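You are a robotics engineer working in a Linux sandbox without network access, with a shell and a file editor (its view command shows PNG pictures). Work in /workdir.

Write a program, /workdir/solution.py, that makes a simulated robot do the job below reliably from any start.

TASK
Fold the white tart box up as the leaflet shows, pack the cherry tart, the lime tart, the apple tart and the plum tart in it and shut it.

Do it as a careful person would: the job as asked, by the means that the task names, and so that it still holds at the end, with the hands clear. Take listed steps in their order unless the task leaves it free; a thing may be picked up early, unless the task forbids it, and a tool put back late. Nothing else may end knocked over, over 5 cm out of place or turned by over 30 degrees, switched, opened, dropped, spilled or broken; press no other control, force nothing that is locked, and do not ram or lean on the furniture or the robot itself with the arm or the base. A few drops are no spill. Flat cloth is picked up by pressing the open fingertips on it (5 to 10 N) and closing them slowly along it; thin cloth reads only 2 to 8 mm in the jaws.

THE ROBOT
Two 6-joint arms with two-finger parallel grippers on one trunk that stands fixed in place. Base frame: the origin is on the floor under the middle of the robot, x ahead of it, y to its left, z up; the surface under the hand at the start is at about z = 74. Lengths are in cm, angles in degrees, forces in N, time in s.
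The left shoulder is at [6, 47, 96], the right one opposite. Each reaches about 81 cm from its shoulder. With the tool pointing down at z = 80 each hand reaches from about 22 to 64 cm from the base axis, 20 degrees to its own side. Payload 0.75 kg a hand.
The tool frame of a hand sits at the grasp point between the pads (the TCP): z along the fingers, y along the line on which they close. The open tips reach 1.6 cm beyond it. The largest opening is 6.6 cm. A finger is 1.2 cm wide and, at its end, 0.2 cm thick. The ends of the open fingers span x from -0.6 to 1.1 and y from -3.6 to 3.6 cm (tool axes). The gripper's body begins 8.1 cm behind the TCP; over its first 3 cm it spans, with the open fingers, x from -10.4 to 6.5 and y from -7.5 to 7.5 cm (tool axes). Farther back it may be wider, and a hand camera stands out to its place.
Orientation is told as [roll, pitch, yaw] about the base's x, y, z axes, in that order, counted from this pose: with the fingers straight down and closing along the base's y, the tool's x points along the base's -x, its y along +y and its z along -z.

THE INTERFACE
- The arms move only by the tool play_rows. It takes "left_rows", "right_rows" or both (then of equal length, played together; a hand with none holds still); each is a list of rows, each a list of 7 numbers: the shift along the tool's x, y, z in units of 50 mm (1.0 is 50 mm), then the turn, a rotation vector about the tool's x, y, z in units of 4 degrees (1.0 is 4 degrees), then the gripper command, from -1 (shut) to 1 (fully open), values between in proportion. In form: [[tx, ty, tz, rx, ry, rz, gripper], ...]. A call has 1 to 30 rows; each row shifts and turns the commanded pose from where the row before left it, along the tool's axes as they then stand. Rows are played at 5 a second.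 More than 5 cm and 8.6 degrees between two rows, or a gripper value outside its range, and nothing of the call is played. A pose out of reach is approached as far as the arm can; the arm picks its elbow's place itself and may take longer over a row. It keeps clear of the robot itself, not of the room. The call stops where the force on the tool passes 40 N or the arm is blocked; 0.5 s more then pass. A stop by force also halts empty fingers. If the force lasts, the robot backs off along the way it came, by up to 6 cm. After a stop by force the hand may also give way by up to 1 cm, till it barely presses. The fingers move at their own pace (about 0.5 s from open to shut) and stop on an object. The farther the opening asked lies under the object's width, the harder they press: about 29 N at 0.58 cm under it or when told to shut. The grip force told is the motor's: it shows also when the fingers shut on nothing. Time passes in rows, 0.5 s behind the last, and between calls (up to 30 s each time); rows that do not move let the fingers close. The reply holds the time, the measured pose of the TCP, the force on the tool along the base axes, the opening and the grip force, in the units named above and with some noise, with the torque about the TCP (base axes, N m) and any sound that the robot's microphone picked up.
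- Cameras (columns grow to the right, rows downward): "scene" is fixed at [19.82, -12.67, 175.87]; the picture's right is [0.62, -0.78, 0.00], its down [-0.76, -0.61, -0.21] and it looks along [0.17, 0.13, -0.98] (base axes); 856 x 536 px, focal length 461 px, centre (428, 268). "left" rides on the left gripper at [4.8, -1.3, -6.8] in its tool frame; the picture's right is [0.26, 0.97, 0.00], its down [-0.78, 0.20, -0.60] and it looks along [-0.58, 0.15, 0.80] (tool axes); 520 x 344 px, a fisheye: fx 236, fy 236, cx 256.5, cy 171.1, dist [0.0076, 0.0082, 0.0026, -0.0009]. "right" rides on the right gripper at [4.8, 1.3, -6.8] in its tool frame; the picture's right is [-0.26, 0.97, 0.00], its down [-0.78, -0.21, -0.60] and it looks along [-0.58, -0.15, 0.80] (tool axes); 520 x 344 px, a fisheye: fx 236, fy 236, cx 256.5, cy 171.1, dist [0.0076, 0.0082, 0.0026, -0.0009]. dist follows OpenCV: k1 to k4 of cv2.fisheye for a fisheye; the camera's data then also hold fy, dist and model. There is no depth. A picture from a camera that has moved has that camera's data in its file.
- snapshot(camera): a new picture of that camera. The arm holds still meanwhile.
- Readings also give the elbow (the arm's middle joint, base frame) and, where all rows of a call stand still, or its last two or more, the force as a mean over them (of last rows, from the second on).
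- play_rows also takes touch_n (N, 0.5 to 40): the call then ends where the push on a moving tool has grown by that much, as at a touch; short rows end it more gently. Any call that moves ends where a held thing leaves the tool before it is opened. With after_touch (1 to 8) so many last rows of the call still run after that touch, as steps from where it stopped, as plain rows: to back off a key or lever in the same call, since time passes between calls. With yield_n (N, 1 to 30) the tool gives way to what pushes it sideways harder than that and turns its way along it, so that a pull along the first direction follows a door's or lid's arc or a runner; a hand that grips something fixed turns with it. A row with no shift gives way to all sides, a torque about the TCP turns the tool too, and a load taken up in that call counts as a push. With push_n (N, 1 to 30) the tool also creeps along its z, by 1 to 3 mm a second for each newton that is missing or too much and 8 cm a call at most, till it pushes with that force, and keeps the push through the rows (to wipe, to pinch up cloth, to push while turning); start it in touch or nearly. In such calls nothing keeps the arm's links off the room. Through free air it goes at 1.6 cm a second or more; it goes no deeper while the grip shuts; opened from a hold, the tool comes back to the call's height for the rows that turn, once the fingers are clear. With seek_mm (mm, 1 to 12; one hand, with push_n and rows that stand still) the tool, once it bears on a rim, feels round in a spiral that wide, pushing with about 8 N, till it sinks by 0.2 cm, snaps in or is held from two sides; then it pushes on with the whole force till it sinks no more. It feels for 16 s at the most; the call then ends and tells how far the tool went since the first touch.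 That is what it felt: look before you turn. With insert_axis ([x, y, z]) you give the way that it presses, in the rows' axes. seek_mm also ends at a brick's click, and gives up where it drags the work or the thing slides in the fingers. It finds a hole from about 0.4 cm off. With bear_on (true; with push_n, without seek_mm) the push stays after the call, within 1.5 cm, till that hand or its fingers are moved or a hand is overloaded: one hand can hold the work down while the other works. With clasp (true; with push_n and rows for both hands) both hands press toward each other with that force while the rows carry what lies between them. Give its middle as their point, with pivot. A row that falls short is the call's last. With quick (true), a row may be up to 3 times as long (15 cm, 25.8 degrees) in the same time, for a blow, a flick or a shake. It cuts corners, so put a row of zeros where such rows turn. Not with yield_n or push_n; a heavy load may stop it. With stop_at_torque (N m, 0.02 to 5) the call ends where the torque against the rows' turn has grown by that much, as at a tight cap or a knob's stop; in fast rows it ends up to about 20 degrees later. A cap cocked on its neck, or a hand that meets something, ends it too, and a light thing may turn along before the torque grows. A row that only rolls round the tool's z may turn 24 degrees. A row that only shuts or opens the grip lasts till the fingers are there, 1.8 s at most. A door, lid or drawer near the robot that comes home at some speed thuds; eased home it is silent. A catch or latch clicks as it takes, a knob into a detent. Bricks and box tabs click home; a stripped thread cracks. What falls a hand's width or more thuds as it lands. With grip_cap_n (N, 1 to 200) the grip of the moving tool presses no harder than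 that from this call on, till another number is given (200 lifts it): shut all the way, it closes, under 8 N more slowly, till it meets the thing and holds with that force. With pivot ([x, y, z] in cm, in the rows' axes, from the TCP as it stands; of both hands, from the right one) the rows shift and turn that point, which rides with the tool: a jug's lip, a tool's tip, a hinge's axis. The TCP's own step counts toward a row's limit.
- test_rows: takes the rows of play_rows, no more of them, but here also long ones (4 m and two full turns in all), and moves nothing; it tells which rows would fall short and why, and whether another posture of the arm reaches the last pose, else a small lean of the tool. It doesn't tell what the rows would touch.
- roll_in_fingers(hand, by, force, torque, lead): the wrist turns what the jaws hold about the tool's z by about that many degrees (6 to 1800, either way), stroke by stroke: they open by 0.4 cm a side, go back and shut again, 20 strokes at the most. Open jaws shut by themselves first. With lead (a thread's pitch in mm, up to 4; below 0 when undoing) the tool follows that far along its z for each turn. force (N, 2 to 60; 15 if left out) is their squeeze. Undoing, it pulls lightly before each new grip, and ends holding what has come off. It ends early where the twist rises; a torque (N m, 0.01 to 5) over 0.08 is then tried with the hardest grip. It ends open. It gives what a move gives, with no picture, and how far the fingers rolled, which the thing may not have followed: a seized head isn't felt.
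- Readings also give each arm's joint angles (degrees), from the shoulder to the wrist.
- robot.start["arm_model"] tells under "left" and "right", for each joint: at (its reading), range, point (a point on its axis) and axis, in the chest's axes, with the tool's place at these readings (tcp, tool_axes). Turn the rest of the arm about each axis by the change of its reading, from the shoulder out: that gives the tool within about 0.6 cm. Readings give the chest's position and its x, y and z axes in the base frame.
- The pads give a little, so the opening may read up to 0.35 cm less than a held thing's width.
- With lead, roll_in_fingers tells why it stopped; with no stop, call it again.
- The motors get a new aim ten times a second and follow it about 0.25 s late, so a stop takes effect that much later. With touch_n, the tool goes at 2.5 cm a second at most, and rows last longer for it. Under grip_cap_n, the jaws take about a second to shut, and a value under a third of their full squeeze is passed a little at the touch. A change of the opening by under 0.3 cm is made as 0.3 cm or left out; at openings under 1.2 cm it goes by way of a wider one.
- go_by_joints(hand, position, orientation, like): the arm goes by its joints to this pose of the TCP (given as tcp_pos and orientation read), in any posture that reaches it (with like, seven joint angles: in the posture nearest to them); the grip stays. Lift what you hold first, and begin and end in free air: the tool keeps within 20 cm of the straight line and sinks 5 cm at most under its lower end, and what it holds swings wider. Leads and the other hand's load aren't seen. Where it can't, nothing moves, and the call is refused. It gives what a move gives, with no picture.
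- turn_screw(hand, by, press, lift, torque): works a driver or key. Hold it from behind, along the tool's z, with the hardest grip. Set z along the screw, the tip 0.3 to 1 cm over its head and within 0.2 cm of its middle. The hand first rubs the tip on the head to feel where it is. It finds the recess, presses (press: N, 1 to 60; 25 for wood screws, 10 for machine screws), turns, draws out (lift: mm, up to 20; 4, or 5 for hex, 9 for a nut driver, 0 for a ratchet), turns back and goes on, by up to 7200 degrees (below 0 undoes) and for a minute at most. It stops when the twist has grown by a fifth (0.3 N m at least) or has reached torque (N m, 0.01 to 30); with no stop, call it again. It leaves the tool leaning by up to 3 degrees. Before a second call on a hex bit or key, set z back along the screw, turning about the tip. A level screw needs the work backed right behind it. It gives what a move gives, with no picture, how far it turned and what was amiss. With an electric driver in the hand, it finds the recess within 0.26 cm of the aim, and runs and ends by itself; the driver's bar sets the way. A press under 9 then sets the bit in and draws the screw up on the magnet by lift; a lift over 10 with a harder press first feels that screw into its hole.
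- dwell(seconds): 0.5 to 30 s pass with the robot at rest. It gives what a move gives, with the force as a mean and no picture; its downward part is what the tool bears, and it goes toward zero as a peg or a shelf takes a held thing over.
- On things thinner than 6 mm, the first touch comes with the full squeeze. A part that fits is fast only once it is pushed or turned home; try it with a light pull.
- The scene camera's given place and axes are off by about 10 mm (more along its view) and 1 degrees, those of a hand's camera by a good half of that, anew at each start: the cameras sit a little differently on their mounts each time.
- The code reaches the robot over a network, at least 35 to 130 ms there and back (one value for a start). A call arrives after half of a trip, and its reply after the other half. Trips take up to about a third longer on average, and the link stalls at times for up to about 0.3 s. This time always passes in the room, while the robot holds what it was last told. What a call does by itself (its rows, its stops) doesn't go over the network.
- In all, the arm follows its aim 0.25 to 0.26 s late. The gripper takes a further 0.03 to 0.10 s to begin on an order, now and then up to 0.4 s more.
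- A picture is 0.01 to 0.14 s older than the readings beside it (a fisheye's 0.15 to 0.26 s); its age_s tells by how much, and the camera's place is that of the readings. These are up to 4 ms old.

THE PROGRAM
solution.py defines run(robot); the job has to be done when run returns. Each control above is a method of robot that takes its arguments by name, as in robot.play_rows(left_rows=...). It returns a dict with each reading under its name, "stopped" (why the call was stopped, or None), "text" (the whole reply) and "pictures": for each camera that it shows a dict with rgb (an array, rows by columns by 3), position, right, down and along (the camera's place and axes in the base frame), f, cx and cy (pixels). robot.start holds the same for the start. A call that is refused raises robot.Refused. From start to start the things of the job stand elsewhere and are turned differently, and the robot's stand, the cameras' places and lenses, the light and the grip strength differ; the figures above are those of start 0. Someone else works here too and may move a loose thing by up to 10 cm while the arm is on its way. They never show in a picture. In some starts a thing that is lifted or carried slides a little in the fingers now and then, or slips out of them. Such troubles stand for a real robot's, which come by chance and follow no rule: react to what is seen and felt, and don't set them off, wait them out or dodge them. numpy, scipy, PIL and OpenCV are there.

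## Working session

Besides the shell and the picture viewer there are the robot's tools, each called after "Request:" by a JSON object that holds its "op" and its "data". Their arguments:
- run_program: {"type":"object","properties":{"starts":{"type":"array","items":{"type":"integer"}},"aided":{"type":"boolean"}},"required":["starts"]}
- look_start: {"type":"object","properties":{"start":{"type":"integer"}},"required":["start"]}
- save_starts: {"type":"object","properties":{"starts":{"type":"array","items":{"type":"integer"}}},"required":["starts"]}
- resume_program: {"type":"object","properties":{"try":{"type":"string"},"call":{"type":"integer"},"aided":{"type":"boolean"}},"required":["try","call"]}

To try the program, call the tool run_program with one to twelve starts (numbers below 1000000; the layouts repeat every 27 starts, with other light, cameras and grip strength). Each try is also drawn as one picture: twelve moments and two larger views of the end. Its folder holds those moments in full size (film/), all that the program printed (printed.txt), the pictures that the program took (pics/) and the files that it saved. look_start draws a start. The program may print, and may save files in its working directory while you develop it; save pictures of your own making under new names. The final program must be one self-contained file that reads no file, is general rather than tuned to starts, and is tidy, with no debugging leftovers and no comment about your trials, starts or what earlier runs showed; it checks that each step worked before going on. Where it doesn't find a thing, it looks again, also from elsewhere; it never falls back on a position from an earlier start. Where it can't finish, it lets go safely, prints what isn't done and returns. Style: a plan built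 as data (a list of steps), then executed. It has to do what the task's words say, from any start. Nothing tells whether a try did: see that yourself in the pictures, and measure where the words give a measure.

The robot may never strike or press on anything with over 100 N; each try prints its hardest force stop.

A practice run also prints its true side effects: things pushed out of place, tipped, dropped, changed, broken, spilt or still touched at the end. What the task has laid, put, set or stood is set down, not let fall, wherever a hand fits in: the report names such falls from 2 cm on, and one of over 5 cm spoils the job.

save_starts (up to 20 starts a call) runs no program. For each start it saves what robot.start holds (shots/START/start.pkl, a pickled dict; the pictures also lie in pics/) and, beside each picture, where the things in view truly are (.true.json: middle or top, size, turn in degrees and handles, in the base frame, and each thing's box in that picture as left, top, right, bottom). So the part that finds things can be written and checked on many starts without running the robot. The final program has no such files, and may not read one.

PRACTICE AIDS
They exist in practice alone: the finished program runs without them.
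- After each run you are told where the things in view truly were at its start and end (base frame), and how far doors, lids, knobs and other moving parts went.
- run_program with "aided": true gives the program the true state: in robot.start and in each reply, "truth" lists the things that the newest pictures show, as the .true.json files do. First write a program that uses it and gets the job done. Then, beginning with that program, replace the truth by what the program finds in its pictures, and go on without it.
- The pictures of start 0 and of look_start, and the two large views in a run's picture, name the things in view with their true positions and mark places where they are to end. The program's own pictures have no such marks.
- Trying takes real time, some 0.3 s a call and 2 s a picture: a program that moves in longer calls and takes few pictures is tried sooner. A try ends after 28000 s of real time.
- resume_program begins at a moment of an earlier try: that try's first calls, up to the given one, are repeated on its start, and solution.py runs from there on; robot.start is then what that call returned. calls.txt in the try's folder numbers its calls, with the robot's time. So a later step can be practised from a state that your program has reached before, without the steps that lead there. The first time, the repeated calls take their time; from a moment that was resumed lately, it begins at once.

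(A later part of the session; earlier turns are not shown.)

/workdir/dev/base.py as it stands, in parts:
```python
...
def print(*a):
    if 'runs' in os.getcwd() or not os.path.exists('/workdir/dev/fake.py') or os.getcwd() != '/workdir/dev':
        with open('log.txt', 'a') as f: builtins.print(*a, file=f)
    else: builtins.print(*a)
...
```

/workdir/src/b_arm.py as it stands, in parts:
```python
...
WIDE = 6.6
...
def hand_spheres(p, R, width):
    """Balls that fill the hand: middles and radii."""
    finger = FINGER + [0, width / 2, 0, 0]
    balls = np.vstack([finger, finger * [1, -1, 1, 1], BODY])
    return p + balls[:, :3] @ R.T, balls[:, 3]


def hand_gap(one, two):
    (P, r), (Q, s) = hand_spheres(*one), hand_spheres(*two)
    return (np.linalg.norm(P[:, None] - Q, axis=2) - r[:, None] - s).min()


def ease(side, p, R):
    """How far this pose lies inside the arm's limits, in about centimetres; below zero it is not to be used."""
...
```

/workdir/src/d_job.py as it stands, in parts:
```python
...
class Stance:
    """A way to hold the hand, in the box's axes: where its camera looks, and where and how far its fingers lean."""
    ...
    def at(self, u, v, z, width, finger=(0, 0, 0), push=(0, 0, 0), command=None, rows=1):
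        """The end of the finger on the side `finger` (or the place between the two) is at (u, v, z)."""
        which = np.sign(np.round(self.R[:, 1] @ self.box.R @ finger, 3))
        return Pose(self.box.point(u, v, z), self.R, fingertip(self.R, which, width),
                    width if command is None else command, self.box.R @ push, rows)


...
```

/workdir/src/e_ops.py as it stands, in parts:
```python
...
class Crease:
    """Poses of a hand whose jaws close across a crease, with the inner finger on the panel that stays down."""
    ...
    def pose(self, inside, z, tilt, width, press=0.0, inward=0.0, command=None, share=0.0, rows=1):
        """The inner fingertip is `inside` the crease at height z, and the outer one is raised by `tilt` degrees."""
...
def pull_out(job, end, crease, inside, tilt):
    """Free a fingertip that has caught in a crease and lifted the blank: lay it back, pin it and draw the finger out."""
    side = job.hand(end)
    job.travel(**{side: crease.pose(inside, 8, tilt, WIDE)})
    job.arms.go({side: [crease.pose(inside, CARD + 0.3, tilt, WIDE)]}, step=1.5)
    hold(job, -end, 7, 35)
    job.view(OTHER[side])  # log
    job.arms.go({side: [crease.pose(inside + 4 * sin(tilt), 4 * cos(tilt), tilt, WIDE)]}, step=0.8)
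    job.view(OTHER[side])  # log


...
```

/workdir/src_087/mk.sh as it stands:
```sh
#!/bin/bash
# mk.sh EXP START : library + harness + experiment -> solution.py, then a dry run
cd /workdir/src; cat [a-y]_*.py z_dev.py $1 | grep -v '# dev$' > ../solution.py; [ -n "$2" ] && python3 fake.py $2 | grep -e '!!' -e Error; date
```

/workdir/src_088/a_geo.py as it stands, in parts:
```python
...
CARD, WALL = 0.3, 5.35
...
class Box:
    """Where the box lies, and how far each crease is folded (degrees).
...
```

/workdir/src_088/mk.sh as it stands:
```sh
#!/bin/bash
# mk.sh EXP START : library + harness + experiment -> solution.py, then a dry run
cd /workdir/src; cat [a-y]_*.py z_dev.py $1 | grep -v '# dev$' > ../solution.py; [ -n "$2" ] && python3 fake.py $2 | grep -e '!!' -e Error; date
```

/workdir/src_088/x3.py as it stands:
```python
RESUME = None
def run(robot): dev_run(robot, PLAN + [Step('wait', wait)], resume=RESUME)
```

```bash
cd /workdir/src; head -32 ../runs/089_start1172/log.txt | cut -c1-220; cat ../runs/089_start1172/printed.txt; cat g_pack.py c_tart.py
```

```text
[230] t=316 l want [ 8.46  5.85 11.44] off [-0.18  0.1  -0.3 ] r [ 0.4  0.3 -0.2] F [ 4. -5. -3.] T [ 0.14 -0.01  0.06] w 6.6 gf 0.7
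[231] t=318 l want [7.2 6.3 0.6] off [-0.1  -0.1   0.15] r [-0.1  0.2 -0.2] F [-4.  4.  3.] T [0.   0.03 0.02] w 6.6 gf 0.5
   !!GAP 232 [ 1.3 11. ]
[232] t=322 r want [ 0. -7.  2.] off [0.07 0.19 0.09] r [ 0.1 -0.2 -0.2] F [1. 1. 2.] T [-0.07  0.09  0.03] w 0.98 gf 0.0
   !!GAP 233 [1.6 3. ]
[233] t=323 r want [ 0.  -7.   0.3] off [-0.08  0.22  0.16] r [-0.  -0.7  1. ] F [-2. -2. 20.] T [ 0.14  0.2  -0.05] w 0.84 gf 0.0
   [234] right TRUTH ([38.8, 5.5, 74.2], 4.0, 0) {'rim': 1.0, 'inner': 29.0, 'side+': 18.1, 'side-': 81.0}
   !!GAP 235 [1.2 2. ]
[235] t=325 l want [4.42 6.3  2.88] off [-0.1   0.08 -0.2 ] r [-0.2 -0.   0.2] F [ 4. -5. -4.] T [-0.01  0.   -0.05] w 6.59 gf 0.1
   [236] right TRUTH ([37.7, 5.9, 74.1], 8.0, 0) {'inner': 28.7, 'side+': 18.1, 'side-': 81.0}
   !!GAP 237 [1.4 0. ]
[237] t=328 l want [ 2.91  5.85 13.  ] off [-0.07 -0.06 -0.18] r [ 0.1  0.2 -0.2] F [-1. -0. -5.] T [-0.09 -0.04 -0.06] w 6.59 gf 0.0
[239] t=333 r want [ 0.45 -9.8  13.  ] off [ 0.1  -0.11 -0.17] r [-0.4 -0.  -0.3] F [-1. -0. -2.] T [ 0.02 -0.08  0.01] w 2.03 gf 0.0
   [241] scene TRUTH ([37.9, 5.3, 74.1], 7.0, 0) {'inner': 28.6, 'side+': 18.2, 'side-': 80.9}
[242] t=337 r want [-13.37 -36.27  21.6 ] off [-0.11  0.05  0.09] r [ 0.1 -0.3  0. ] F [3. 2. 1.] T [ 0.05 -0.01 -0.06] w 6.58 gf 0.0
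[243] t=339 l want [-3.55  5.85 12.1 ] off [-0.15 -0.17  0.15] r [-0.3  0.  -0.1] F [-4.  3.  1.] T [ 0.02 -0.04  0.04] w 6.59 gf 0.0
   [244] left TRUTH ([37.9, 5.3, 74.1], 7.0, 0) {'inner': 28.6, 'side+': 18.2, 'side-': 80.9}
[245] t=341 l want [ 2.45  5.85 12.1 ] off [0.1  0.08 0.19] r [-0.2  0.1  0.1] F [-6.  5.  0.] T [-0.07 -0.05 -0.02] w 6.59 gf 0.1
   [246] left TRUTH ([37.9, 5.3, 74.1], 7.0, 0) {'inner': 28.6, 'side+': 18.2, 'side-': 80.9}
   [247] right TRUTH ([37.9, 5.3, 74.1], 7.0, 0) {'inner': 28.6, 'side+': 18.2, 'side-': 80.9}
   SEE [38.    4.83  6.94] {'inner': 30.9, 'side+': 18.3, 'side-': 80.3} 0.77
[248] t=344 l want [-0.  11.   2.8] off [-0.08  0.04 -0.18] r [-0.1 -0.1  0.3] F [ 1. -2.  2.] T [ 0.09 -0.   -0.01] w 3.02 gf 0.0
[248] t=344 r want [ -0.  -19.    2.8] off [-0.09 -0.16 -0.04] r [-0.4  0.2  0.1] F [-2. -1.  1.] T [-0.01  0.12 -0.09] w 2.98 gf 0.1
[249] t=350 l want [ 3.59 11.04 11.  ] off [-0.17 -0.05 -0.09] r [ 0.1  0.2 -0.3] F [-0.  1. -4.] T [-0.01 -0.07  0.01] w 3.02 gf 0.1
[249] t=350 r want [ -0.28 -18.71  11.  ] off [ 0.06 -0.04 -0.35] r [-0.3  0.1 -0.2] F [ 0. -1. -4.] T [ 0.02 -0.06  0.01] w 2.98 gf 0.2
   [250] left TRUTH ([39.5, 5.6, 74.2], 1.0, 0) {'inner': 28.6}
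   [251] right TRUTH ([39.5, 5.6, 74.2], 1.0, 0) {'inner': 28.6}
   SEE [39.73  5.18  0.87] {'inner': 31.1, 'side+': 18.9, 'side-': 80.7} 0.79
[252] t=353 r want [-13.28 -35.99  21.6 ] off [-0.17 -0.02 -0.14] r [ 0.1 -0.5  0.2] F [4. 2. 0.] T [ 0.02 -0.03  0.01] w 6.58 gf 0.1
[253] t=354 l want [-3.55  5.85 12.1 ] off [-0.26 -0.18  0.1 ] r [-0.1 -0.1 -0.4] F [-4.  5.  1.] T [ 0.02  0.1  -0.07] w 6.6 gf 0.0
   [254] left TRUTH ([39.5, 5.6, 74.2], 1.0, 0) {'inner': 28.6, 'side+': 18.2, 'side-': 80.9}
[255] t=356 l want [ 2.45  5.85 12.1 ] off [0.05 0.1  0.04] r [-0.1 -0.1  0.2] F [-6.  6.  0.] T [-0.08 -0.04  0.03] w 6.6 gf 0.0
from f_roll import *  # dev


# ---------------------------------------------------------------- the tarts

SLOTS = [(u, v) for u in (2.95, -3.35) for v in (3.1, -3.4)]
GRIP_AT = 0.6    # the fingertips' height over the table as they take a tart
GENTLE = 4.0    # N
HELD, LOOSE = 4.5, 5.8    # the openings that hold a tart and that let it go
KEEP_OFF = 5.0    # from a tart's middle to the blank
LOW, HIGH = 2.4, 6.8    # how far a tart is lifted to pass over another, and over a wall


def scout(job):
    """Look over the table for the tarts, for its near edge and for whatever else stands on it."""
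    votes = {name: 0 for name in TARTS if name not in job.packed}
    free = TABLETOP.under([job.box])
    bare = np.zeros_like(free)
    for count, (x, y, camera) in enumerate(((36, 27, -20), (48, 22, 25), (33, 16, -70), (46, 30, -45), (30, 22, 40))):
        job.travel(**{side: Pose([x, y * sign, TABLE + 19], facing(camera * sign), width=WIDE)
                      for side, sign in SIGN.items()})
        for view in map(job.view, ('scene', *SIGN)):
            looks = TABLETOP.looks(view, FILLING)
            for name in votes:
                votes[name] += ramp(TABLETOP.likeness(looks, name), 0.5, 0.9)
            if view.fisheye:
                bare |= TABLETOP.mean(TABLETOP.looks(view, 0)['table'], 0, 0.8) > 0.6
        missing = [name for name in votes if votes[name].max() < 1.5]
        if count >= 2 and not missing:
            break
    else:
        raise Failed(f'the {missing[0]} tart is not to be seen')
    for name in votes:
        job.tarts[name] = TABLETOP.best(cv2.GaussianBlur(votes[name], (0, 0), 2))
        free |= TABLETOP.off(job.tarts[name]) < TART_RADIUS + 1.5
    free = TABLETOP.mean(free | bare, 0, 1.5) > 0.5
    job.elbow_room = TABLETOP.distance_to(~free)
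    if job.edge is None:
        table = free[:, np.abs(TABLETOP.places[0, :, 1]) < 32].mean(axis=1)
        job.edge = TABLETOP.places[np.argmax(table[6:] - table[:-6]) + 4, 0, 0]
        log('   EDGE', job.edge)  # log
    log('   TARTS', job.tarts, {name: round(float(v.max()), 1) for name, v in votes.items()})  # log
    cv2.imwrite(f'room{job.robot.n}.png', np.uint8(np.clip(job.elbow_room * 30, 0, 255))[::-1, ::-1])  # log


class Grasp:
    """A hand round a tart, with its fingers leaning the way that its camera looks."""

    def __init__(self, side, look, lean):
        self.side, self.look, self.lean, self.R = side, look, lean, facing(look, look, lean)

    def at(self, place, lift=0.0, width=WIDE, back=0.0, rows=1):
        rim = TART_HEIGHT - 0.5
        tip = 0.35, 0, TIP_Z - (rim - GRIP_AT) / cos(self.lean) + TIP_HALF * sin(self.lean)
        return Pose(np.r_[place, TABLE + rim + lift] - back * self.R[:, 2], self.R, tip, width, rows=rows)

    def merit(self, job, name, place):
        """How well the hand fits round the tart at this place: below zero it does not."""
        pose = self.at(place)
        least = min(0.9, *(ease(self.side, pose.p + lift * Z, pose.R) - 0.5 for lift in (0, HIGH)))
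        if least < -1:
            return least
        middles, radii = map(np.concatenate, zip(*(hand_spheres(pose.p, pose.R, width) for width in (HELD, LOOSE))))
        heights, walls = middles[:, 2] - TABLE, standing(job.box)
        if walls:
            least = min(least, (job.box.distance(middles, walls) - radii).min() + 0.5,
                        (job.box.distance(middles, ('back ear+', 'back ear-')) - radii).min() - 0.4)
        for other in other_tarts(job, name):
            apart = np.maximum(np.linalg.norm(middles[:, :2] - other, axis=1) - TART_RADIUS, heights - TART_HEIGHT)
            least = min(least, (apart - radii).min() + 0.1)
        low = ramp(heights - radii, 13, 3) * ramp(middles[:, 0] - job.edge, 3, 8) * radii
        crowded = (np.maximum(radii + 1 - TABLETOP.at(job.elbow_room, middles), 0) * low).sum()
        twist = np.abs(joints_for(self.side, pose.p, pose.R)) @ [0, 0, 0, 2, 0, 1]
        tried = sum(ramp(hand_shift(pose, missed), 7, 2) for missed in job.missed)
        return least - max(least, 0) * np.tanh(crowded / 56 + twist / 600) - max(crowded - 15, 0) / 40 - tried


def hand_shift(one, two):
    """How far the parts of a hand move at most from one pose to another."""
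    return np.linalg.norm(hand_spheres(one.p, one.R, WIDE)[0] - hand_spheres(two.p, two.R, WIDE)[0], axis=1).max()


def other_tarts(job, name):
    """Where all tarts but this one stand, in the box or out of it."""
    return ([place for other, place in job.tarts.items() if other != name]
            + [job.box.point(*slot)[:2] for slot in job.packed.values()])


def best_grasp(job, name, side, lean, place):
    """The merit of the best grasp at this place, and that grasp."""
    toward = place - SHOULDER[side][:2]
    ahead = job.box.yaw + 15 * round((atan2(toward[1], toward[0]) - job.box.yaw) / 15)
    grasps = [Grasp(side, ahead + turn, lean) for turn in range(-90, 91, 15)]
    return max(((grasp.merit(job, name, place), grasp) for grasp in grasps), key=lambda option: option[0])


class Move:
    """The best way for one hand to take a tart and to set it down at one of that hand's goals."""

    def __init__(self, job, name, goals):
        self.name, self.start, highest = name, job.tarts[name], -np.inf
        for side in SIGN:
            for lean in range(0, 41, 5):
                taking, grasp = best_grasp(job, name, side, lean, self.start)
                for goal in goals[side] if taking > highest else ():
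                    setting, ending = best_grasp(job, name, side, lean, goal)
                    rank = (min(taking, setting) + (taking + setting) / 4 - lean / 80
                            - np.linalg.norm(goal - SHOULDER[side][:2]) / 25 + 2)
                    if rank > highest:
                        highest, self.merit = rank, setting if taking > 0 else taking
                        self.grasp, self.ending, self.goal = grasp, ending, goal


def in_box(job, place):
    return np.abs(job.box.local(np.r_[place, TABLE])[:2]).max() < 6


def spot(job, side, name, near, least=0.7):
    """Where this hand's camera shows a tart that should be at about this place; None if it shows none."""
    view = job.view(side)
    return locate_on_card(view, near) if in_box(job, near) else locate_tart(view, name, near, least)


def approach(job, name, choose, *arguments):
    """Bring a hand over a tart, and see that it is still there. choose: gives the move from what is known."""
    for _ in range(6):
        move = choose(job, name, *arguments)
        side = move.grasp.side
        job.park(OTHER[side])
        job.travel(**{side: move.grasp.at(move.start, back=7)})
        seen = spot(job, side, name, move.start)
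        log('   TART', name, side, 'lean', move.grasp.lean, 'looks', round(move.grasp.look), round(move.ending.look), 'merit', round(move.merit, 2), move.start, seen, '->', move.goal)  # log
        if seen is None:
            scout(job)
            continue
        job.tarts[name] = seen
        if np.linalg.norm(seen - move.start) < 1.2:
            move.start = seen
            return move
    raise Failed(f'the {name} tart is not where it was seen')


def holds_tart(arm):
    return 3.8 < arm.opening < 5.7


def take(job, move):
    """Close the hand lightly on a tart."""
    grasp, side, arm = move.grasp, move.grasp.side, job.arms[move.grasp.side]
    above, about = grasp.at(move.start, back=2.2), grasp.at(move.start)
    job.arms.settle(side, above, step=2)
    if arm.miss(above)[2] > -1:
        seen = spot(job, side, move.name, move.start, least=0.45)
        if seen is None or np.linalg.norm(seen - move.start) > 0.7:
            raise Stopped(f'the {move.name} tart is not under the hand')
        job.arms.go({side: [about]}, step=0.8, rest=1)
    if arm.miss(about)[2] > -1:
        job.arms.go({side: [grasp.at(move.start, width=0, rows=8)]}, grip_cap_n=GENTLE)
    if not holds_tart(arm):
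        job.missed.append(about)
        raise Stopped(f'the {move.name} tart is not in the jaws')


def bring(job, move):
    """Carry the tart over its goal, as low as can be. A goal in the box follows the box as it is then seen."""
    grasp, start, ending, goal, side = move.grasp, move.start, move.ending, move.goal, move.grasp.side
    line = np.linspace(start, goal, 25)
    walled = job.box.distance(np.c_[line, np.full(25, TABLE + 3)], standing(job.box)) < 7
    rise = line[max(walled.argmax() - 1, 0)] if walled.any() else goal
    top, turned = HIGH if walled.any() else LOW, grasp if walled[0] else ending
    job.arms.go({side: [grasp.at(start, LOW, 0, rows=3), turned.at(rise, LOW, 0), turned.at(rise, top, 0),
                        ending.at(goal, top, 0)]}, step=2, turn=6, rest=2, folding=False)
    if in_box(job, goal):
        slot = job.box.local(np.r_[goal, TABLE])
        job.look([job.view(hand) for hand in SIGN])
        move.goal = job.box.point(*slot)[:2]
        merit, move.ending = best_grasp(job, move.name, side, grasp.lean, move.goal)
        log('   ENDING', round(merit, 2), round(move.ending.look), move.goal)  # log
        if merit < -0.1:
            raise Stopped('the box has been moved out of reach')
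        job.arms.go({side: [move.ending.at(move.goal, top, 0)]}, step=2, turn=6, folding=False)


def set_down(job, move):
    """Lower the tart till it stands, and draw the fingers off it."""
    ending, goal, side = move.ending, move.goal, move.ending.side
    lift = CARD * (int(in_box(job, goal)) - int(in_box(job, move.start)))
    job.arms.settle(side, ending.at(goal, LOW, 0), step=1.2, folding=False)
    job.arms.go({side: [ending.at(goal, lift - 0.1, 0)]}, step=0.6, rest=1, folding=False)
    job.arms.go({side: [ending.at(goal, lift, LOOSE, rows=4)]})
    job.arms.go({side: [ending.at(goal, 0, LOOSE, 2.2), ending.at(goal, 3, LOOSE, 4), ending.at(goal, 3, WIDE, 6)]},
                step=1.5, rest=2, grip_cap_n=200)


def carry(job, move):
    """Move a tart and see that it is at its goal; where the way is barred, put it back."""
    name, arm = move.name, job.arms[move.grasp.side]
    take(job, move)
    try:
        try:
            bring(job, move)
        except Stopped:
            if not holds_tart(arm):
                raise
            move.ending, move.goal = move.grasp, move.start
            job.arms.go({arm.side: [raised(arm.here(0), TABLE + HIGH + 2), move.ending.at(move.goal, HIGH, 0)]},
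                        step=2, turn=6, folding=False)
        set_down(job, move)
    finally:
        job.tarts[name] = move.goal if arm.width > 0 else arm.true_pose()[0][:2]
    seen = spot(job, arm.side, name, move.goal)
    log('   SET', name, move.goal, seen)  # log
    if seen is None:
        scout(job)
    else:
        job.tarts[name] = seen
    if np.linalg.norm(job.tarts[name] - move.goal) > 1.5:
        raise Stopped(f'the {name} tart is not where it was set down')


def lane(job):
    """How far each place on the table is from the box, on its way from bench to bench."""
    stops = [job.box] if standing(job.box) else [job.box, job.bench(3.5, whole=True), job.bench(4.2)]
    stops = [start.toward(end, share) for start, end in zip(stops, stops[1:] + [job.bench(1.5)])
             for share in np.linspace(0, 1.07, 9)]
    return TABLETOP.distance_to(TABLETOP.under(stops))


def aside(job, name):
    """The move of a tart to a free place out of the box's way and in easy reach."""
    reach = TABLETOP.off(SHOULDER['left' if job.tarts[name][1] > 0 else 'right'])
    room = np.min([job.elbow_room - 4, (job.elbow_room - 4) / 3, lane(job) - KEEP_OFF,
                   (61 - reach) / 2, (reach - 30) / 2, 41 - np.abs(TABLETOP.places[..., 1])]
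                  + [TABLETOP.off(place) - 8 for place in other_tarts(job, name)]
                  + [TABLETOP.off(pose.p) / 2 - 2 for pose in job.missed], axis=0)
    goal = TABLETOP.best(np.minimum(room, 1.2) - TABLETOP.off(job.tarts[name]) / 40)
    log('   ASIDE', name, goal, round(float(TABLETOP.at(room.astype(np.float32), goal)[0]), 1))  # log
    return Move(job, name, dict.fromkeys(SIGN, [goal]))


def into_box(job, name, least):
    """The move of a tart to a free corner of the box; for one that is too far off for that, to a nearer place."""
    free = {}
    for slot in np.array(SLOTS):
        away = [slot - taken for taken in job.packed.values()]
        if all(np.linalg.norm(way) > 3 for way in away):
            clear = slot + sum(unit(way) * max(6.3 - np.linalg.norm(way), 0) for way in away)
            free[tuple(slot)] = job.box.point(*clear)[:2]
    move = Move(job, name, {job.hand(end): [goal for (_, v), goal in free.items() if v * end > 0] or list(free.values())
                            for end in (1, -1)})
    return move if move.merit > least else aside(job, name)


def make_room(job):
    """Set aside the tarts that the blank or the fingers round it would meet."""
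    for name in TARTS:
        if TABLETOP.at(lane(job), job.tarts[name])[0] < KEEP_OFF - 0.3:
            carry(job, approach(job, name, aside))


def pack(job, name):
    """Put a tart in the box. Where the hand has too little room for that, the tart and the box are brought nearer."""
    for shift, slack, least in ((1.5, 1.5, 0.22), (0.5, 1, 0.12), (-0.5, 1, 0), (-0.5, 1, -0.1)):
        drag_box(job, job.bench(shift), slack)
        carry(job, approach(job, name, into_box, least))
        if in_box(job, job.tarts[name]):
            job.packed[name] = job.box.local(np.r_[job.tarts.pop(name), TABLE])[:2]
            return
    raise Failed(f'no way was found to set the {name} tart in the box')
from c_see import *  # dev


# ---------------------------------------------------------------- seeing the tarts

TARTS = ('cherry', 'lime', 'apple', 'plum')
TART_RADIUS, TART_HEIGHT, FILLING = 2.65, 1.8, 1.6


class Ground:
    """A grid of places on the table, and maps over it."""

    def __init__(self, low, high, cell):
        self.low, self.cell = np.array(low), cell
        self.places = np.stack(np.meshgrid(*(np.arange(a, b, cell) for a, b in zip(low, high)), indexing='ij'), axis=-1)

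    def at(self, image, points):
        """A map's values at these points."""
        return sample(image, ((np.atleast_2d(points)[None, :, :2] - self.low) / self.cell)[..., ::-1])[0]

    def best(self, image):
        return self.places.reshape(-1, 2)[image.argmax()]

    def distance_to(self, mask):
        return self.cell * cv2.distanceTransform(np.uint8(~mask), cv2.DIST_L2, cv2.DIST_MASK_PRECISE)

    def off(self, point):
        return np.linalg.norm(self.places - point[:2], axis=-1)

    def under(self, boxes):
        """The places that any of these boxes covers."""
        mask = np.zeros(self.places.shape[:2], np.uint8)
        for box in boxes:
            for name, (R, t) in box.frames.items():
                corners = np.array(PANELS[name][3]) @ R[:2, :2].T + t[:2]
                cv2.fillConvexPoly(mask, np.int32(np.round((corners - self.low) / self.cell))[:, ::-1].copy(), 1)
        return mask > 0

    def mean(self, image, inner, outer):
        """The mean of a map over a ring about each place."""
        steps = np.arange(-int(outer / self.cell) - 1, int(outer / self.cell) + 2) * self.cell
        radius = np.hypot(*np.meshgrid(steps, steps))
        ring = ((radius >= inner) & (radius <= outer)).astype(np.float32)
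        return cv2.filter2D(image.astype(np.float32), -1, ring / ring.sum(), borderType=cv2.BORDER_CONSTANT)

    def looks(self, view, z):
        """How much each place at height z looks like each tart's filling, bare 'table', 'card' or any 'colour'."""
        pixels = view.project(np.dstack([self.places, np.full(self.places.shape[:2], TABLE + z)]))
        logs = sample(np.log(view.smooth + 12), pixels)
        usual = np.median(np.log(view.smooth[view.wood >= min(view.wood.max(), 0.9)] + 12), axis=0)
        wood = sample(view.wood, pixels) * ramp(np.abs((logs - usual) @ np.float32([-1, 1, 0])), 0.2, 0.1)
        around = cv2.GaussianBlur(np.dstack([logs * wood[..., None], wood]), (0, 0), 4 / self.cell)
        light, green, blue = (logs - (around[..., :3] + 0.03 * usual) / (around[..., 3:] + 0.03)).transpose(2, 0, 1)
        green, blue = green - light, blue - light
        looks = {'cherry': (ramp(-green, 0.05, 0.3) * ramp(blue + green / 2 - light / 3, 0.55, 0.35)
                            * ramp(light - green / 6, 0.3, 0.15)),
                 'plum': ramp(0.3 * blue - green, 0.2, 0.5) * ramp(blue + green / 2, 0.1, 0.3),
                 'lime': ramp(green - blue / 3, 0.12, 0.28) * ramp(light, -0.7, -0.5),
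                 'apple': (ramp(light + green, 0.1, 0.26) * ramp(blue, 0.85, 0.65) * ramp(green, 0.33, 0.26)
                           * ramp(green - blue / 5, -0.01, 0.04)),
                 'table': ramp(abs(green), 0.16, 0.08) * ramp(abs(blue), 0.35, 0.2) * ramp(abs(light), 0.5, 0.3),
                 'card': sample(view.card, pixels),
                 'colour': np.maximum(ramp(np.ptp(logs, axis=-1), 0.42, 0.65), ramp(logs @ [0.5, -1, 0.5], 0.07, 0.15))}
        return {name: look * (logs.min(axis=-1) > 2) for name, look in looks.items()}

    def likeness(self, looks, name):
        """How well this tart would explain the picture at each place: 1 at best."""
        alone = ramp(self.mean(looks['table'] + looks['card'], 3.2, 4.4), 0.1, 0.5)
        return (self.mean(looks[name], 0, 2.0) - 2 * self.mean(looks[name], 3.2, 4.4)) * alone


TABLETOP = Ground((18, -52), (84, 52), 0.25)


def locate_tart(view, name, near, least=0.7):
    """The middle of a tart that a picture shows whole, not far from this place; None if it shows none."""
    ground = Ground(near[:2] - 16, near[:2] + 16, 0.125)
    looks = ground.looks(view, FILLING)
    likeness = ground.likeness(looks, name)
    if likeness.max() < least:
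        return None
    middle = ground.best(likeness)
    for _ in range(4):
        weight = looks[name] * (ground.off(middle) < TART_RADIUS + 0.2)
        middle = (ground.places * weight[..., None]).sum(axis=(0, 1)) / weight.sum()
    return middle


def locate_on_card(view, near):
    """The middle of whichever tart stands on white card at about this place; None if the picture shows none."""
    ground = Ground(near - 6, near + 6, 0.125)
    colour = ground.looks(view, FILLING)['colour']
    likeness = (ground.mean(colour, 0, 2.5) - ground.mean(colour, 2.8, 3.3)) * (ground.off(near) < 2)
    if SHOW: print(likeness.max())  # dev
    return ground.best(likeness) if likeness.max() > 0.5 else None
```

```bash
cd /workdir/src; cat > t93.py <<'E'
from t51 import *
for v,lean in ((7,35),(7.5,40),(7.5,45),(7.7,50)):
    out=[]
    for yaw in (0,180):
        for name,station,x,y in (('side+',6.3,40,5.2),('side+',6.3,41,5.2),('side-',6,40,3.5),('side-',6,45.7,3.5),('inner',0,40,3)):
            flip=1 if yaw==0 else -1
            box=Box(x,y*flip,yaw); other='right' if flip>0 else 'left'
            h=Stance(box,0,90,lean).at(0,-v,CARD,1,(0,-1,0))
            g=min(hand_gap((h.p,h.R,1),(p.p,p.R,WIDE)) for f in (1,-1) for c in [Crease(box,name,station,f)] for p in (c.pose(.95,.6,44,WIDE),c.pose(3.7,2.9,44,WIDE)))
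            P,r=hand_spheres(h.p,h.R,1)
            out.append(f'{g:.1f}/{ease(other,h.p,h.R):.1f}/{(P[42:,2]-r[42:]).min()-74:.1f}')
    print(v,lean,*out)
E
python3 t93.py
```

```text
7 35 1.4/6.7/4.3 1.4/7.1/4.3 0.9/6.6/4.3 0.9/5.9/4.3 3.8/6.6/4.3 1.4/6.7/4.3 1.4/7.1/4.3 0.9/6.6/4.3 0.9/5.9/4.3 3.8/6.6/4.3
7.5 40 3.0/6.6/3.4 3.0/6.9/3.4 2.5/6.7/3.4 2.5/6.1/3.4 5.2/6.7/3.4 3.0/6.6/3.4 3.0/6.9/3.4 2.5/6.7/3.4 2.5/6.1/3.4 5.2/6.7/3.4
7.5 45 4.1/7.1/2.4 4.1/7.2/2.4 3.7/7.3/2.4 3.7/6.0/2.4 6.1/7.4/2.4 4.1/7.1/2.4 4.1/7.2/2.4 3.7/7.3/2.4 3.7/6.0/2.4 6.1/7.4/2.4
7.7 50 5.3/7.3/1.3 5.3/6.9/1.3 4.9/7.7/1.3 4.9/5.7/1.3 7.2/7.8/1.3 5.3/7.3/1.3 5.3/6.9/1.3 4.9/7.7/1.3 4.9/5.7/1.3 7.2/7.8/1.3
```

```bash
cd /workdir/src; sed -i 's/hold(job, -end, 7, 35)/hold(job, -end, 7.3, 42)/' e_ops.py; ./mk.sh x3.py 15; cat final.sh; ./final.sh; rm -rf ../src_090; cp -r ../src ../src_090; wc ../solution.py; grep -n -E "log\(|# dev|# log|SHOW|open\(|imwrite" ../solution.py; awk 'length>120' ../solution.py
```

```text
!! sim time 1025.6000000000013
!! rows 511 55527001b9203228e18d89101eebb993
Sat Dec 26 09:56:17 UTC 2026
#!/bin/bash
# final.sh : the finished program -> solution.py
cd /workdir/src; cat [a-y]_*.py | grep -v '# dev$\|# log$' > ../solution.py; python3 lint.py; date
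1904 lines; longest 121 triple blanks 0
unused top set()
unused methods/attrs set()
unused local names distance
unused local step route
unused local turn route
unused local q0 route
unused local q1 route
unused local step go
unused local turn go
unused local p camera_pose
unused local R camera_pose
unused local wood find_edges
unused local box balance
unused local points balance
unused local panel fit
unused local wide search
unused local name sweep
unused local middle find_box
unused local x find_box
unused local y find_box
unused local z find_box
unused local camera find_box
unused local lean_heading find_box
unused local lean find_box
unused local press drag_box
unused local friction drag_box
unused local pressing drag_box
unused local lifting raise_front
unused local x scout
unused local y scout
unused local camera scout
unused local name other_tarts
unused local lean best_grasp
unused local ahead best_grasp
unused local flap lid_folds
['        logs = sample(np.log(view.smooth + 12), pixels)', '        usual = np.median(np.log(view.smooth[view.wood >= min(view.wood.max(), 0.9)] + 12), axis=0)']
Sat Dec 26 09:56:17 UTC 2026
 1903 12136 92528 ../solution.py
802:        logs = sample(np.log(view.smooth + 12), pixels)
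803:        usual = np.median(np.log(view.smooth[view.wood >= min(view.wood.max(), 0.9)] + 12), axis=0)
    """Free a fingertip that has caught in a crease and lifted the blank: lay it back, pin it and draw the finger out."""
```

```bash
cd /workdir/src; sed -i 's/"""Free a fingertip that has caught in a crease and lifted the blank: lay it back, pin it and draw the finger out."""/"""Where a fingertip has caught in a crease and lifted the blank: lay it back, pin it and draw the finger out."""/' e_ops.py; ./final.sh | head -3; rm -rf ../src_090; cp -r ../src ../src_090; cp ../solution.py ../final_090.py; python3 -c "
for l in (20,11,0,2,3,5,6,8,13,16,23,25): print(1215+l,end=', ')"
```

```text
1904 lines; longest 120 triple blanks 0
unused top set()
unused methods/attrs set()
1235, 1226, 1215, 1217, 1218, 1220, 1221, 1223, 1228, 1231, 1238, 1240, 
```

Request:
{"op": "run_program", "data": {"starts": [1215,1217,1218,1220,1221,1223,1226,1228,1231,1235,1238,1240]}}

```text
start 1215: the program ran to its end; ended at 977 s after 622 calls; force stops 0; side effects: none; picture: runs/090_start1215/film.png
truly, at the start (base frame, cm): white tart box middle [47.6, 12.5, 74.1], turned -176.0 degrees; cherry tart middle [43.9, 37.9, 74.9], turned -152.0 degrees; white tart box inside top [47.6, 12.4, 74.3], turned -176.0 degrees; lime tart middle [33.6, -30.4, 74.9], turned -63.0 degrees; apple tart middle [30.5, 34.5, 74.9], turned -79.0 degrees; plum tart middle [58.9, -30.3, 74.9], turned -46.0 degrees; white tart box right front ear middle [36.1, 22.5, 74.1], turned to -0.0 degrees (shut 90.0, open 0.0); white tart box wall top middle [46.6, 26.1, 74.1], turned to -0.0 degrees (shut 90.0, open 0.0); white tart box front wall middle [46.8, 23.2, 74.1], turned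 to -0.0 degrees (shut 90.0, open 0.0); white tart box inner wall middle [46.4, 29.0, 74.1], turned to -0.0 degrees (shut 90.0, open 0.0); white tart box right lid wing middle [39.5, -9.4, 74.1], turned to 0.0 degrees (shut 90.0, open 0.0); white tart box right back ear middle [37.7, 1.1, 74.1], turned to 0.0 degrees (shut 90.0, open 0.0); white tart box right side middle [36.9, 11.7, 74.1], turned to -0.0 degrees (shut 90.0, open 0.0); white tart box lid middle [49.1, -8.3, 74.1], turned to 0.0 degrees (shut 90.0, open 0.0); white tart box left front ear middle [57.5, 24.1, 74.1], turned to -0.0 degrees (shut 90.0, open 0.0); white tart box back wall middle [48.4, 1.8, 74.1], turned to -0.0 degrees (shut 90.0, open 0.0)
truly, at the end (base frame, cm): white tart box inside top [39.7, 3.0, 74.3], turned -179.0 degrees; white tart box wall top middle [39.5, 11.0, 79.3], turned to 88.5 degrees (shut 90.0, open 0.0); white tart box front wall middle [39.5, 11.4, 76.7], turned to 89.4 degrees (shut 90.0, open 0.0); white tart box inner wall middle [39.6, 10.7, 76.8], turned to 90.7 degrees (shut 90.0, open 0.0); white tart box lid middle [39.7, 2.5, 78.9], turned to 94.3 degrees (shut 90.0, open 0.0); white tart box right side middle [31.5, 3.1, 76.7], turned to 89.7 degrees (shut 90.0, open 0.0); white tart box right lid wing middle [32.0, 2.6, 77.0], turned to 90.5 degrees (shut 90.0, open 0.0); white tart box left side middle [47.8, 3.3, 76.7], turned to 89.8 degrees (shut 90.0, open 0.0); white tart box back wall middle [39.8, -5.1, 76.7], turned to 88.0 degrees (shut 90.0, open 0.0); drain bung middle [46.8, 47.0, 77.1], turned -90.0 degrees; press spindle middle [52.8, 47.0, 78.3], turned -90.0 degrees; spindle holder middle [49.8, 47.0, 75.2], turned -90.0 degrees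; hand wheel middle [35.3, 49.8, 75.7], turned -90.0 degrees; basket handle middle [55.0, -41.8, 80.6], turned 0.0 degrees; basket handle middle [55.0, -46.2, 80.6], turned 0.0 degrees; handle holder middle [55.0, -44.0, 75.1], turned 0.0 degrees
truly, parts that move: white tart box right front ear turns from 90 (shut) to 0 (open) degrees: -0 at the start, -16.8 to 172 on the way, 89.6 at the end; white tart box wall top turns from 90 (shut) to 0 (open) degrees: -0 at the start, -0 to 89.9 on the way, 88.5 at the end; white tart box front wall turns from 90 (shut) to 0 (open) degrees: -0 at the start, -0.2 to 90.8 on the way, 89.4 at the end; white tart box inner wall turns from 90 (shut) to 0 (open) degrees: -0 at the start, -0 to 122.5 on the way, 90.7 at the end; white tart box right lid wing turns from 90 (shut) to 0 (open) degrees: 0 at the start, 0 to 162.8 on the way, 90.5 at the end; white tart box right back ear turns from 90 (shut) to 0 (open) degrees: 0 at the start, -16.7 to 172 on the way, 92.7 at the end; white tart box right side turns from 90 (shut) to 0 (open) degrees: -0 at the start, -0 to 142.4 on the way, 89.7 at the end; white tart box lid turns from 90 (shut) to 0 (open) degrees: 0 at the start, -0.4 to 94.3 on the way, 94.3 at the end
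The box is folded, packed and shut.

start 1217: the program ran to its end; ended at 942 s after 581 calls; force stops 0; side effects: none; picture: runs/090_start1217/film.png
truly, at the start (base frame, cm): white tart box middle [48.3, 7.0, 74.1], turned 149.0 degrees; cherry tart middle [48.7, 32.5, 74.9], turned 16.0 degrees; white tart box inside top [48.2, 6.9, 74.3], turned 149.0 degrees; lime tart middle [35.6, -31.1, 74.9], turned 121.0 degrees; apple tart middle [61.1, 36.8, 74.9], turned 121.0 degrees; plum tart middle [62.8, -27.5, 74.9], turned -142.0 degrees; white tart box lid middle [37.6, -11.0, 74.1], turned to 0.0 degrees (shut 90.0, open 0.0); white tart box right lid wing middle [29.1, -6.3, 74.1], turned to 0.0 degrees (shut 90.0, open 0.0); white tart box back wall middle [42.8, -2.2, 74.1], turned to -0.0 degrees (shut 90.0, open 0.0); white tart box lid flap middle [32.6, -19.3, 74.1], turned to 0.0 degrees (shut 90.0, open 0.0); white tart box right back ear middle [33.6, 3.3, 74.1], turned to 0.0 degrees (shut 90.0, open 0.0); white tart box left lid wing middle [45.7, -16.2, 74.1], turned to 0.0 degrees (shut 90.0, open 0.0); white tart box left back ear middle [52.0, -7.7, 74.1], turned to 0.0 degrees (shut 90.0, open 0.0); white tart box right side middle [39.1, 12.5, 74.1], turned to -0.0 degrees (shut 90.0, open 0.0); white tart box right front ear middle [44.6, 21.7, 74.1], turned to -0.0 degrees (shut 90.0, open 0.0); white tart box left side middle [57.5, 1.5, 74.1], turned to -0.0 degrees (shut 90.0, open 0.0)
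truly, at the end (base frame, cm): white tart box wall top middle [39.2, 10.5, 79.3], turned to 88.4 degrees (shut 90.0, open 0.0); white tart box front wall middle [39.2, 10.9, 76.7], turned to 89.4 degrees (shut 90.0, open 0.0); white tart box inner wall middle [39.2, 10.1, 76.8], turned to 90.8 degrees (shut 90.0, open 0.0); white tart box lid flap middle [39.3, 9.7, 76.7], turned to 85.7 degrees (shut 90.0, open 0.0); white tart box lid middle [39.4, 2.0, 79.0], turned to 94.0 degrees (shut 90.0, open 0.0); white tart box right side middle [31.2, 2.5, 76.7], turned to 89.6 degrees (shut 90.0, open 0.0); white tart box right lid wing middle [31.7, 2.1, 77.0], turned to 89.7 degrees (shut 90.0, open 0.0); white tart box left side middle [47.5, 2.8, 76.7], turned to 89.6 degrees (shut 90.0, open 0.0); white tart box back wall middle [39.5, -5.6, 76.7], turned to 87.8 degrees (shut 90.0, open 0.0); drain bung middle [51.8, 47.0, 77.1], turned -90.0 degrees; hand wheel middle [40.3, 49.8, 75.7], turned -90.0 degrees; spindle holder middle [54.8, 47.0, 75.2], turned -90.0 degrees; press spindle middle [57.8, 47.0, 78.3], turned -90.0 degrees; basket handle middle [60.0, -41.8, 80.6], turned 0.0 degrees; tart box leaflet middle [76.5, 5.6, 87.3], turned -93.0 degrees; basket handle middle [60.0, -46.2, 80.6], turned 0.0 degrees
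truly, parts that move: white tart box lid turns from 90 (shut) to 0 (open) degrees: 0 at the start, -0.8 to 94 on the way, 94 at the end; white tart box right lid wing turns from 90 (shut) to 0 (open) degrees: 0 at the start, 0 to 159.9 on the way, 89.7 at the end; white tart box back wall turns from 90 (shut) to 0 (open) degrees: -0 at the start, -1.2 to 90.6 on the way, 87.8 at the end; white tart box lid flap turns from 90 (shut) to 0 (open) degrees: 0 at the start, 0 to 121.5 on the way, 85.7 at the end; white tart box right back ear turns from 90 (shut) to 0 (open) degrees: 0 at the start, -19.4 to 172 on the way, 91.1 at the end; white tart box left lid wing turns from 90 (shut) to 0 (open) degrees: 0 at the start, 0 to 164.3 on the way, 92 at the end; white tart box left back ear turns from 90 (shut) to 0 (open) degrees: 0 at the start, -9.8 to 172 on the way, 91.1 at the end; white tart box right side turns from 90 (shut) to 0 (open) degrees: -0 at the start, -0 to 143.4 on the way, 89.6 at the end
The box is folded, packed and shut.

start 1218: the program ran to its end; ended at 875 s after 564 calls; force stops 0; side effects: none; picture: runs/090_start1218/film.png
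truly, at the start (base frame, cm): white tart box middle [41.6, 5.5, 74.1], turned 166.0 degrees; cherry tart middle [39.0, 33.4, 74.9], turned 62.0 degrees; white tart box inside top [41.5, 5.3, 74.3], turned 166.0 degrees; lime tart middle [47.4, -30.0, 74.9], turned 151.0 degrees; apple tart middle [65.1, 19.4, 74.9], turned 47.0 degrees; plum tart middle [56.6, -31.3, 74.9], turned 171.0 degrees; white tart box left lid wing middle [45.9, -17.4, 74.1], turned to 0.0 degrees (shut 90.0, open 0.0); white tart box lid middle [36.5, -14.8, 74.1], turned to 0.0 degrees (shut 90.0, open 0.0); white tart box lid flap middle [34.2, -24.3, 74.1], turned to 0.0 degrees (shut 90.0, open 0.0); white tart box right side middle [31.2, 8.1, 74.1], turned to -0.0 degrees (shut 90.0, open 0.0); white tart box left back ear middle [49.4, -7.4, 74.1], turned to 0.0 degrees (shut 90.0, open 0.0); white tart box back wall middle [39.0, -4.9, 74.1], turned to -0.0 degrees (shut 90.0, open 0.0); white tart box right front ear middle [33.8, 18.5, 74.1], turned to -0.0 degrees (shut 90.0, open 0.0); white tart box right lid wing middle [27.1, -12.8, 74.1], turned to 0.0 degrees (shut 90.0, open 0.0); white tart box front wall middle [44.1, 15.9, 74.1], turned to -0.0 degrees (shut 90.0, open 0.0); white tart box wall top middle [44.8, 18.7, 74.1], turned to -0.0 degrees (shut 90.0, open 0.0)
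truly, at the end (base frame, cm): white tart box wall top middle [40.3, 10.3, 79.3], turned to 89.6 degrees (shut 90.0, open 0.0); white tart box front wall middle [40.3, 10.6, 76.7], turned to 89.4 degrees (shut 90.0, open 0.0); white tart box inner wall middle [40.2, 9.9, 76.7], turned to 89.6 degrees (shut 90.0, open 0.0); white tart box lid middle [40.0, 1.7, 78.9], turned to 94.7 degrees (shut 90.0, open 0.0); white tart box right side middle [31.9, 2.6, 76.7], turned to 89.7 degrees (shut 90.0, open 0.0); white tart box right lid wing middle [32.3, 2.1, 76.9], turned to 89.7 degrees (shut 90.0, open 0.0); white tart box left side middle [48.2, 2.2, 76.7], turned to 89.7 degrees (shut 90.0, open 0.0); drain bung middle [41.8, 42.0, 77.1], turned -90.0 degrees; white tart box back wall middle [39.8, -5.9, 76.7], turned to 87.7 degrees (shut 90.0, open 0.0); spindle holder middle [44.8, 42.0, 75.2], turned -90.0 degrees; hand wheel middle [30.3, 44.8, 75.7], turned -90.0 degrees; basket handle middle [50.0, -46.8, 80.6], turned 0.0 degrees; pressing plate middle [44.8, 53.0, 79.5], turned -90.0 degrees; basket handle middle [50.0, -51.2, 80.6], turned 0.0 degrees; thumb nut middle [34.3, 55.5, 74.7], turned -90.0 degrees; handle holder middle [50.0, -49.0, 75.1], turned 0.0 degrees
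truly, parts that move: white tart box left lid wing turns from 90 (shut) to 0 (open) degrees: 0 at the start, 0 to 161.9 on the way, 92.6 at the end; white tart box lid turns from 90 (shut) to 0 (open) degrees: 0 at the start, -1.3 to 94.7 on the way, 94.7 at the end; white tart box lid flap turns from 90 (shut) to 0 (open) degrees: 0 at the start, 0 to 117.5 on the way, 85 at the end; white tart box right side turns from 90 (shut) to 0 (open) degrees: -0 at the start, -0 to 149 on the way, 89.7 at the end; white tart box left back ear turns from 90 (shut) to 0 (open) degrees: 0 at the start, -14.9 to 172 on the way, 89.6 at the end; white tart box back wall turns from 90 (shut) to 0 (open) degrees: -0 at the start, -1.1 to 90.6 on the way, 87.7 at the end; white tart box right front ear turns from 90 (shut) to 0 (open) degrees: -0 at the start, -36.7 to 172 on the way, 89.6 at the end; white tart box right lid wing turns from 90 (shut) to 0 (open) degrees: 0 at the start, 0 to 160.6 on the way, 89.7 at the end
The box is folded, packed and shut.

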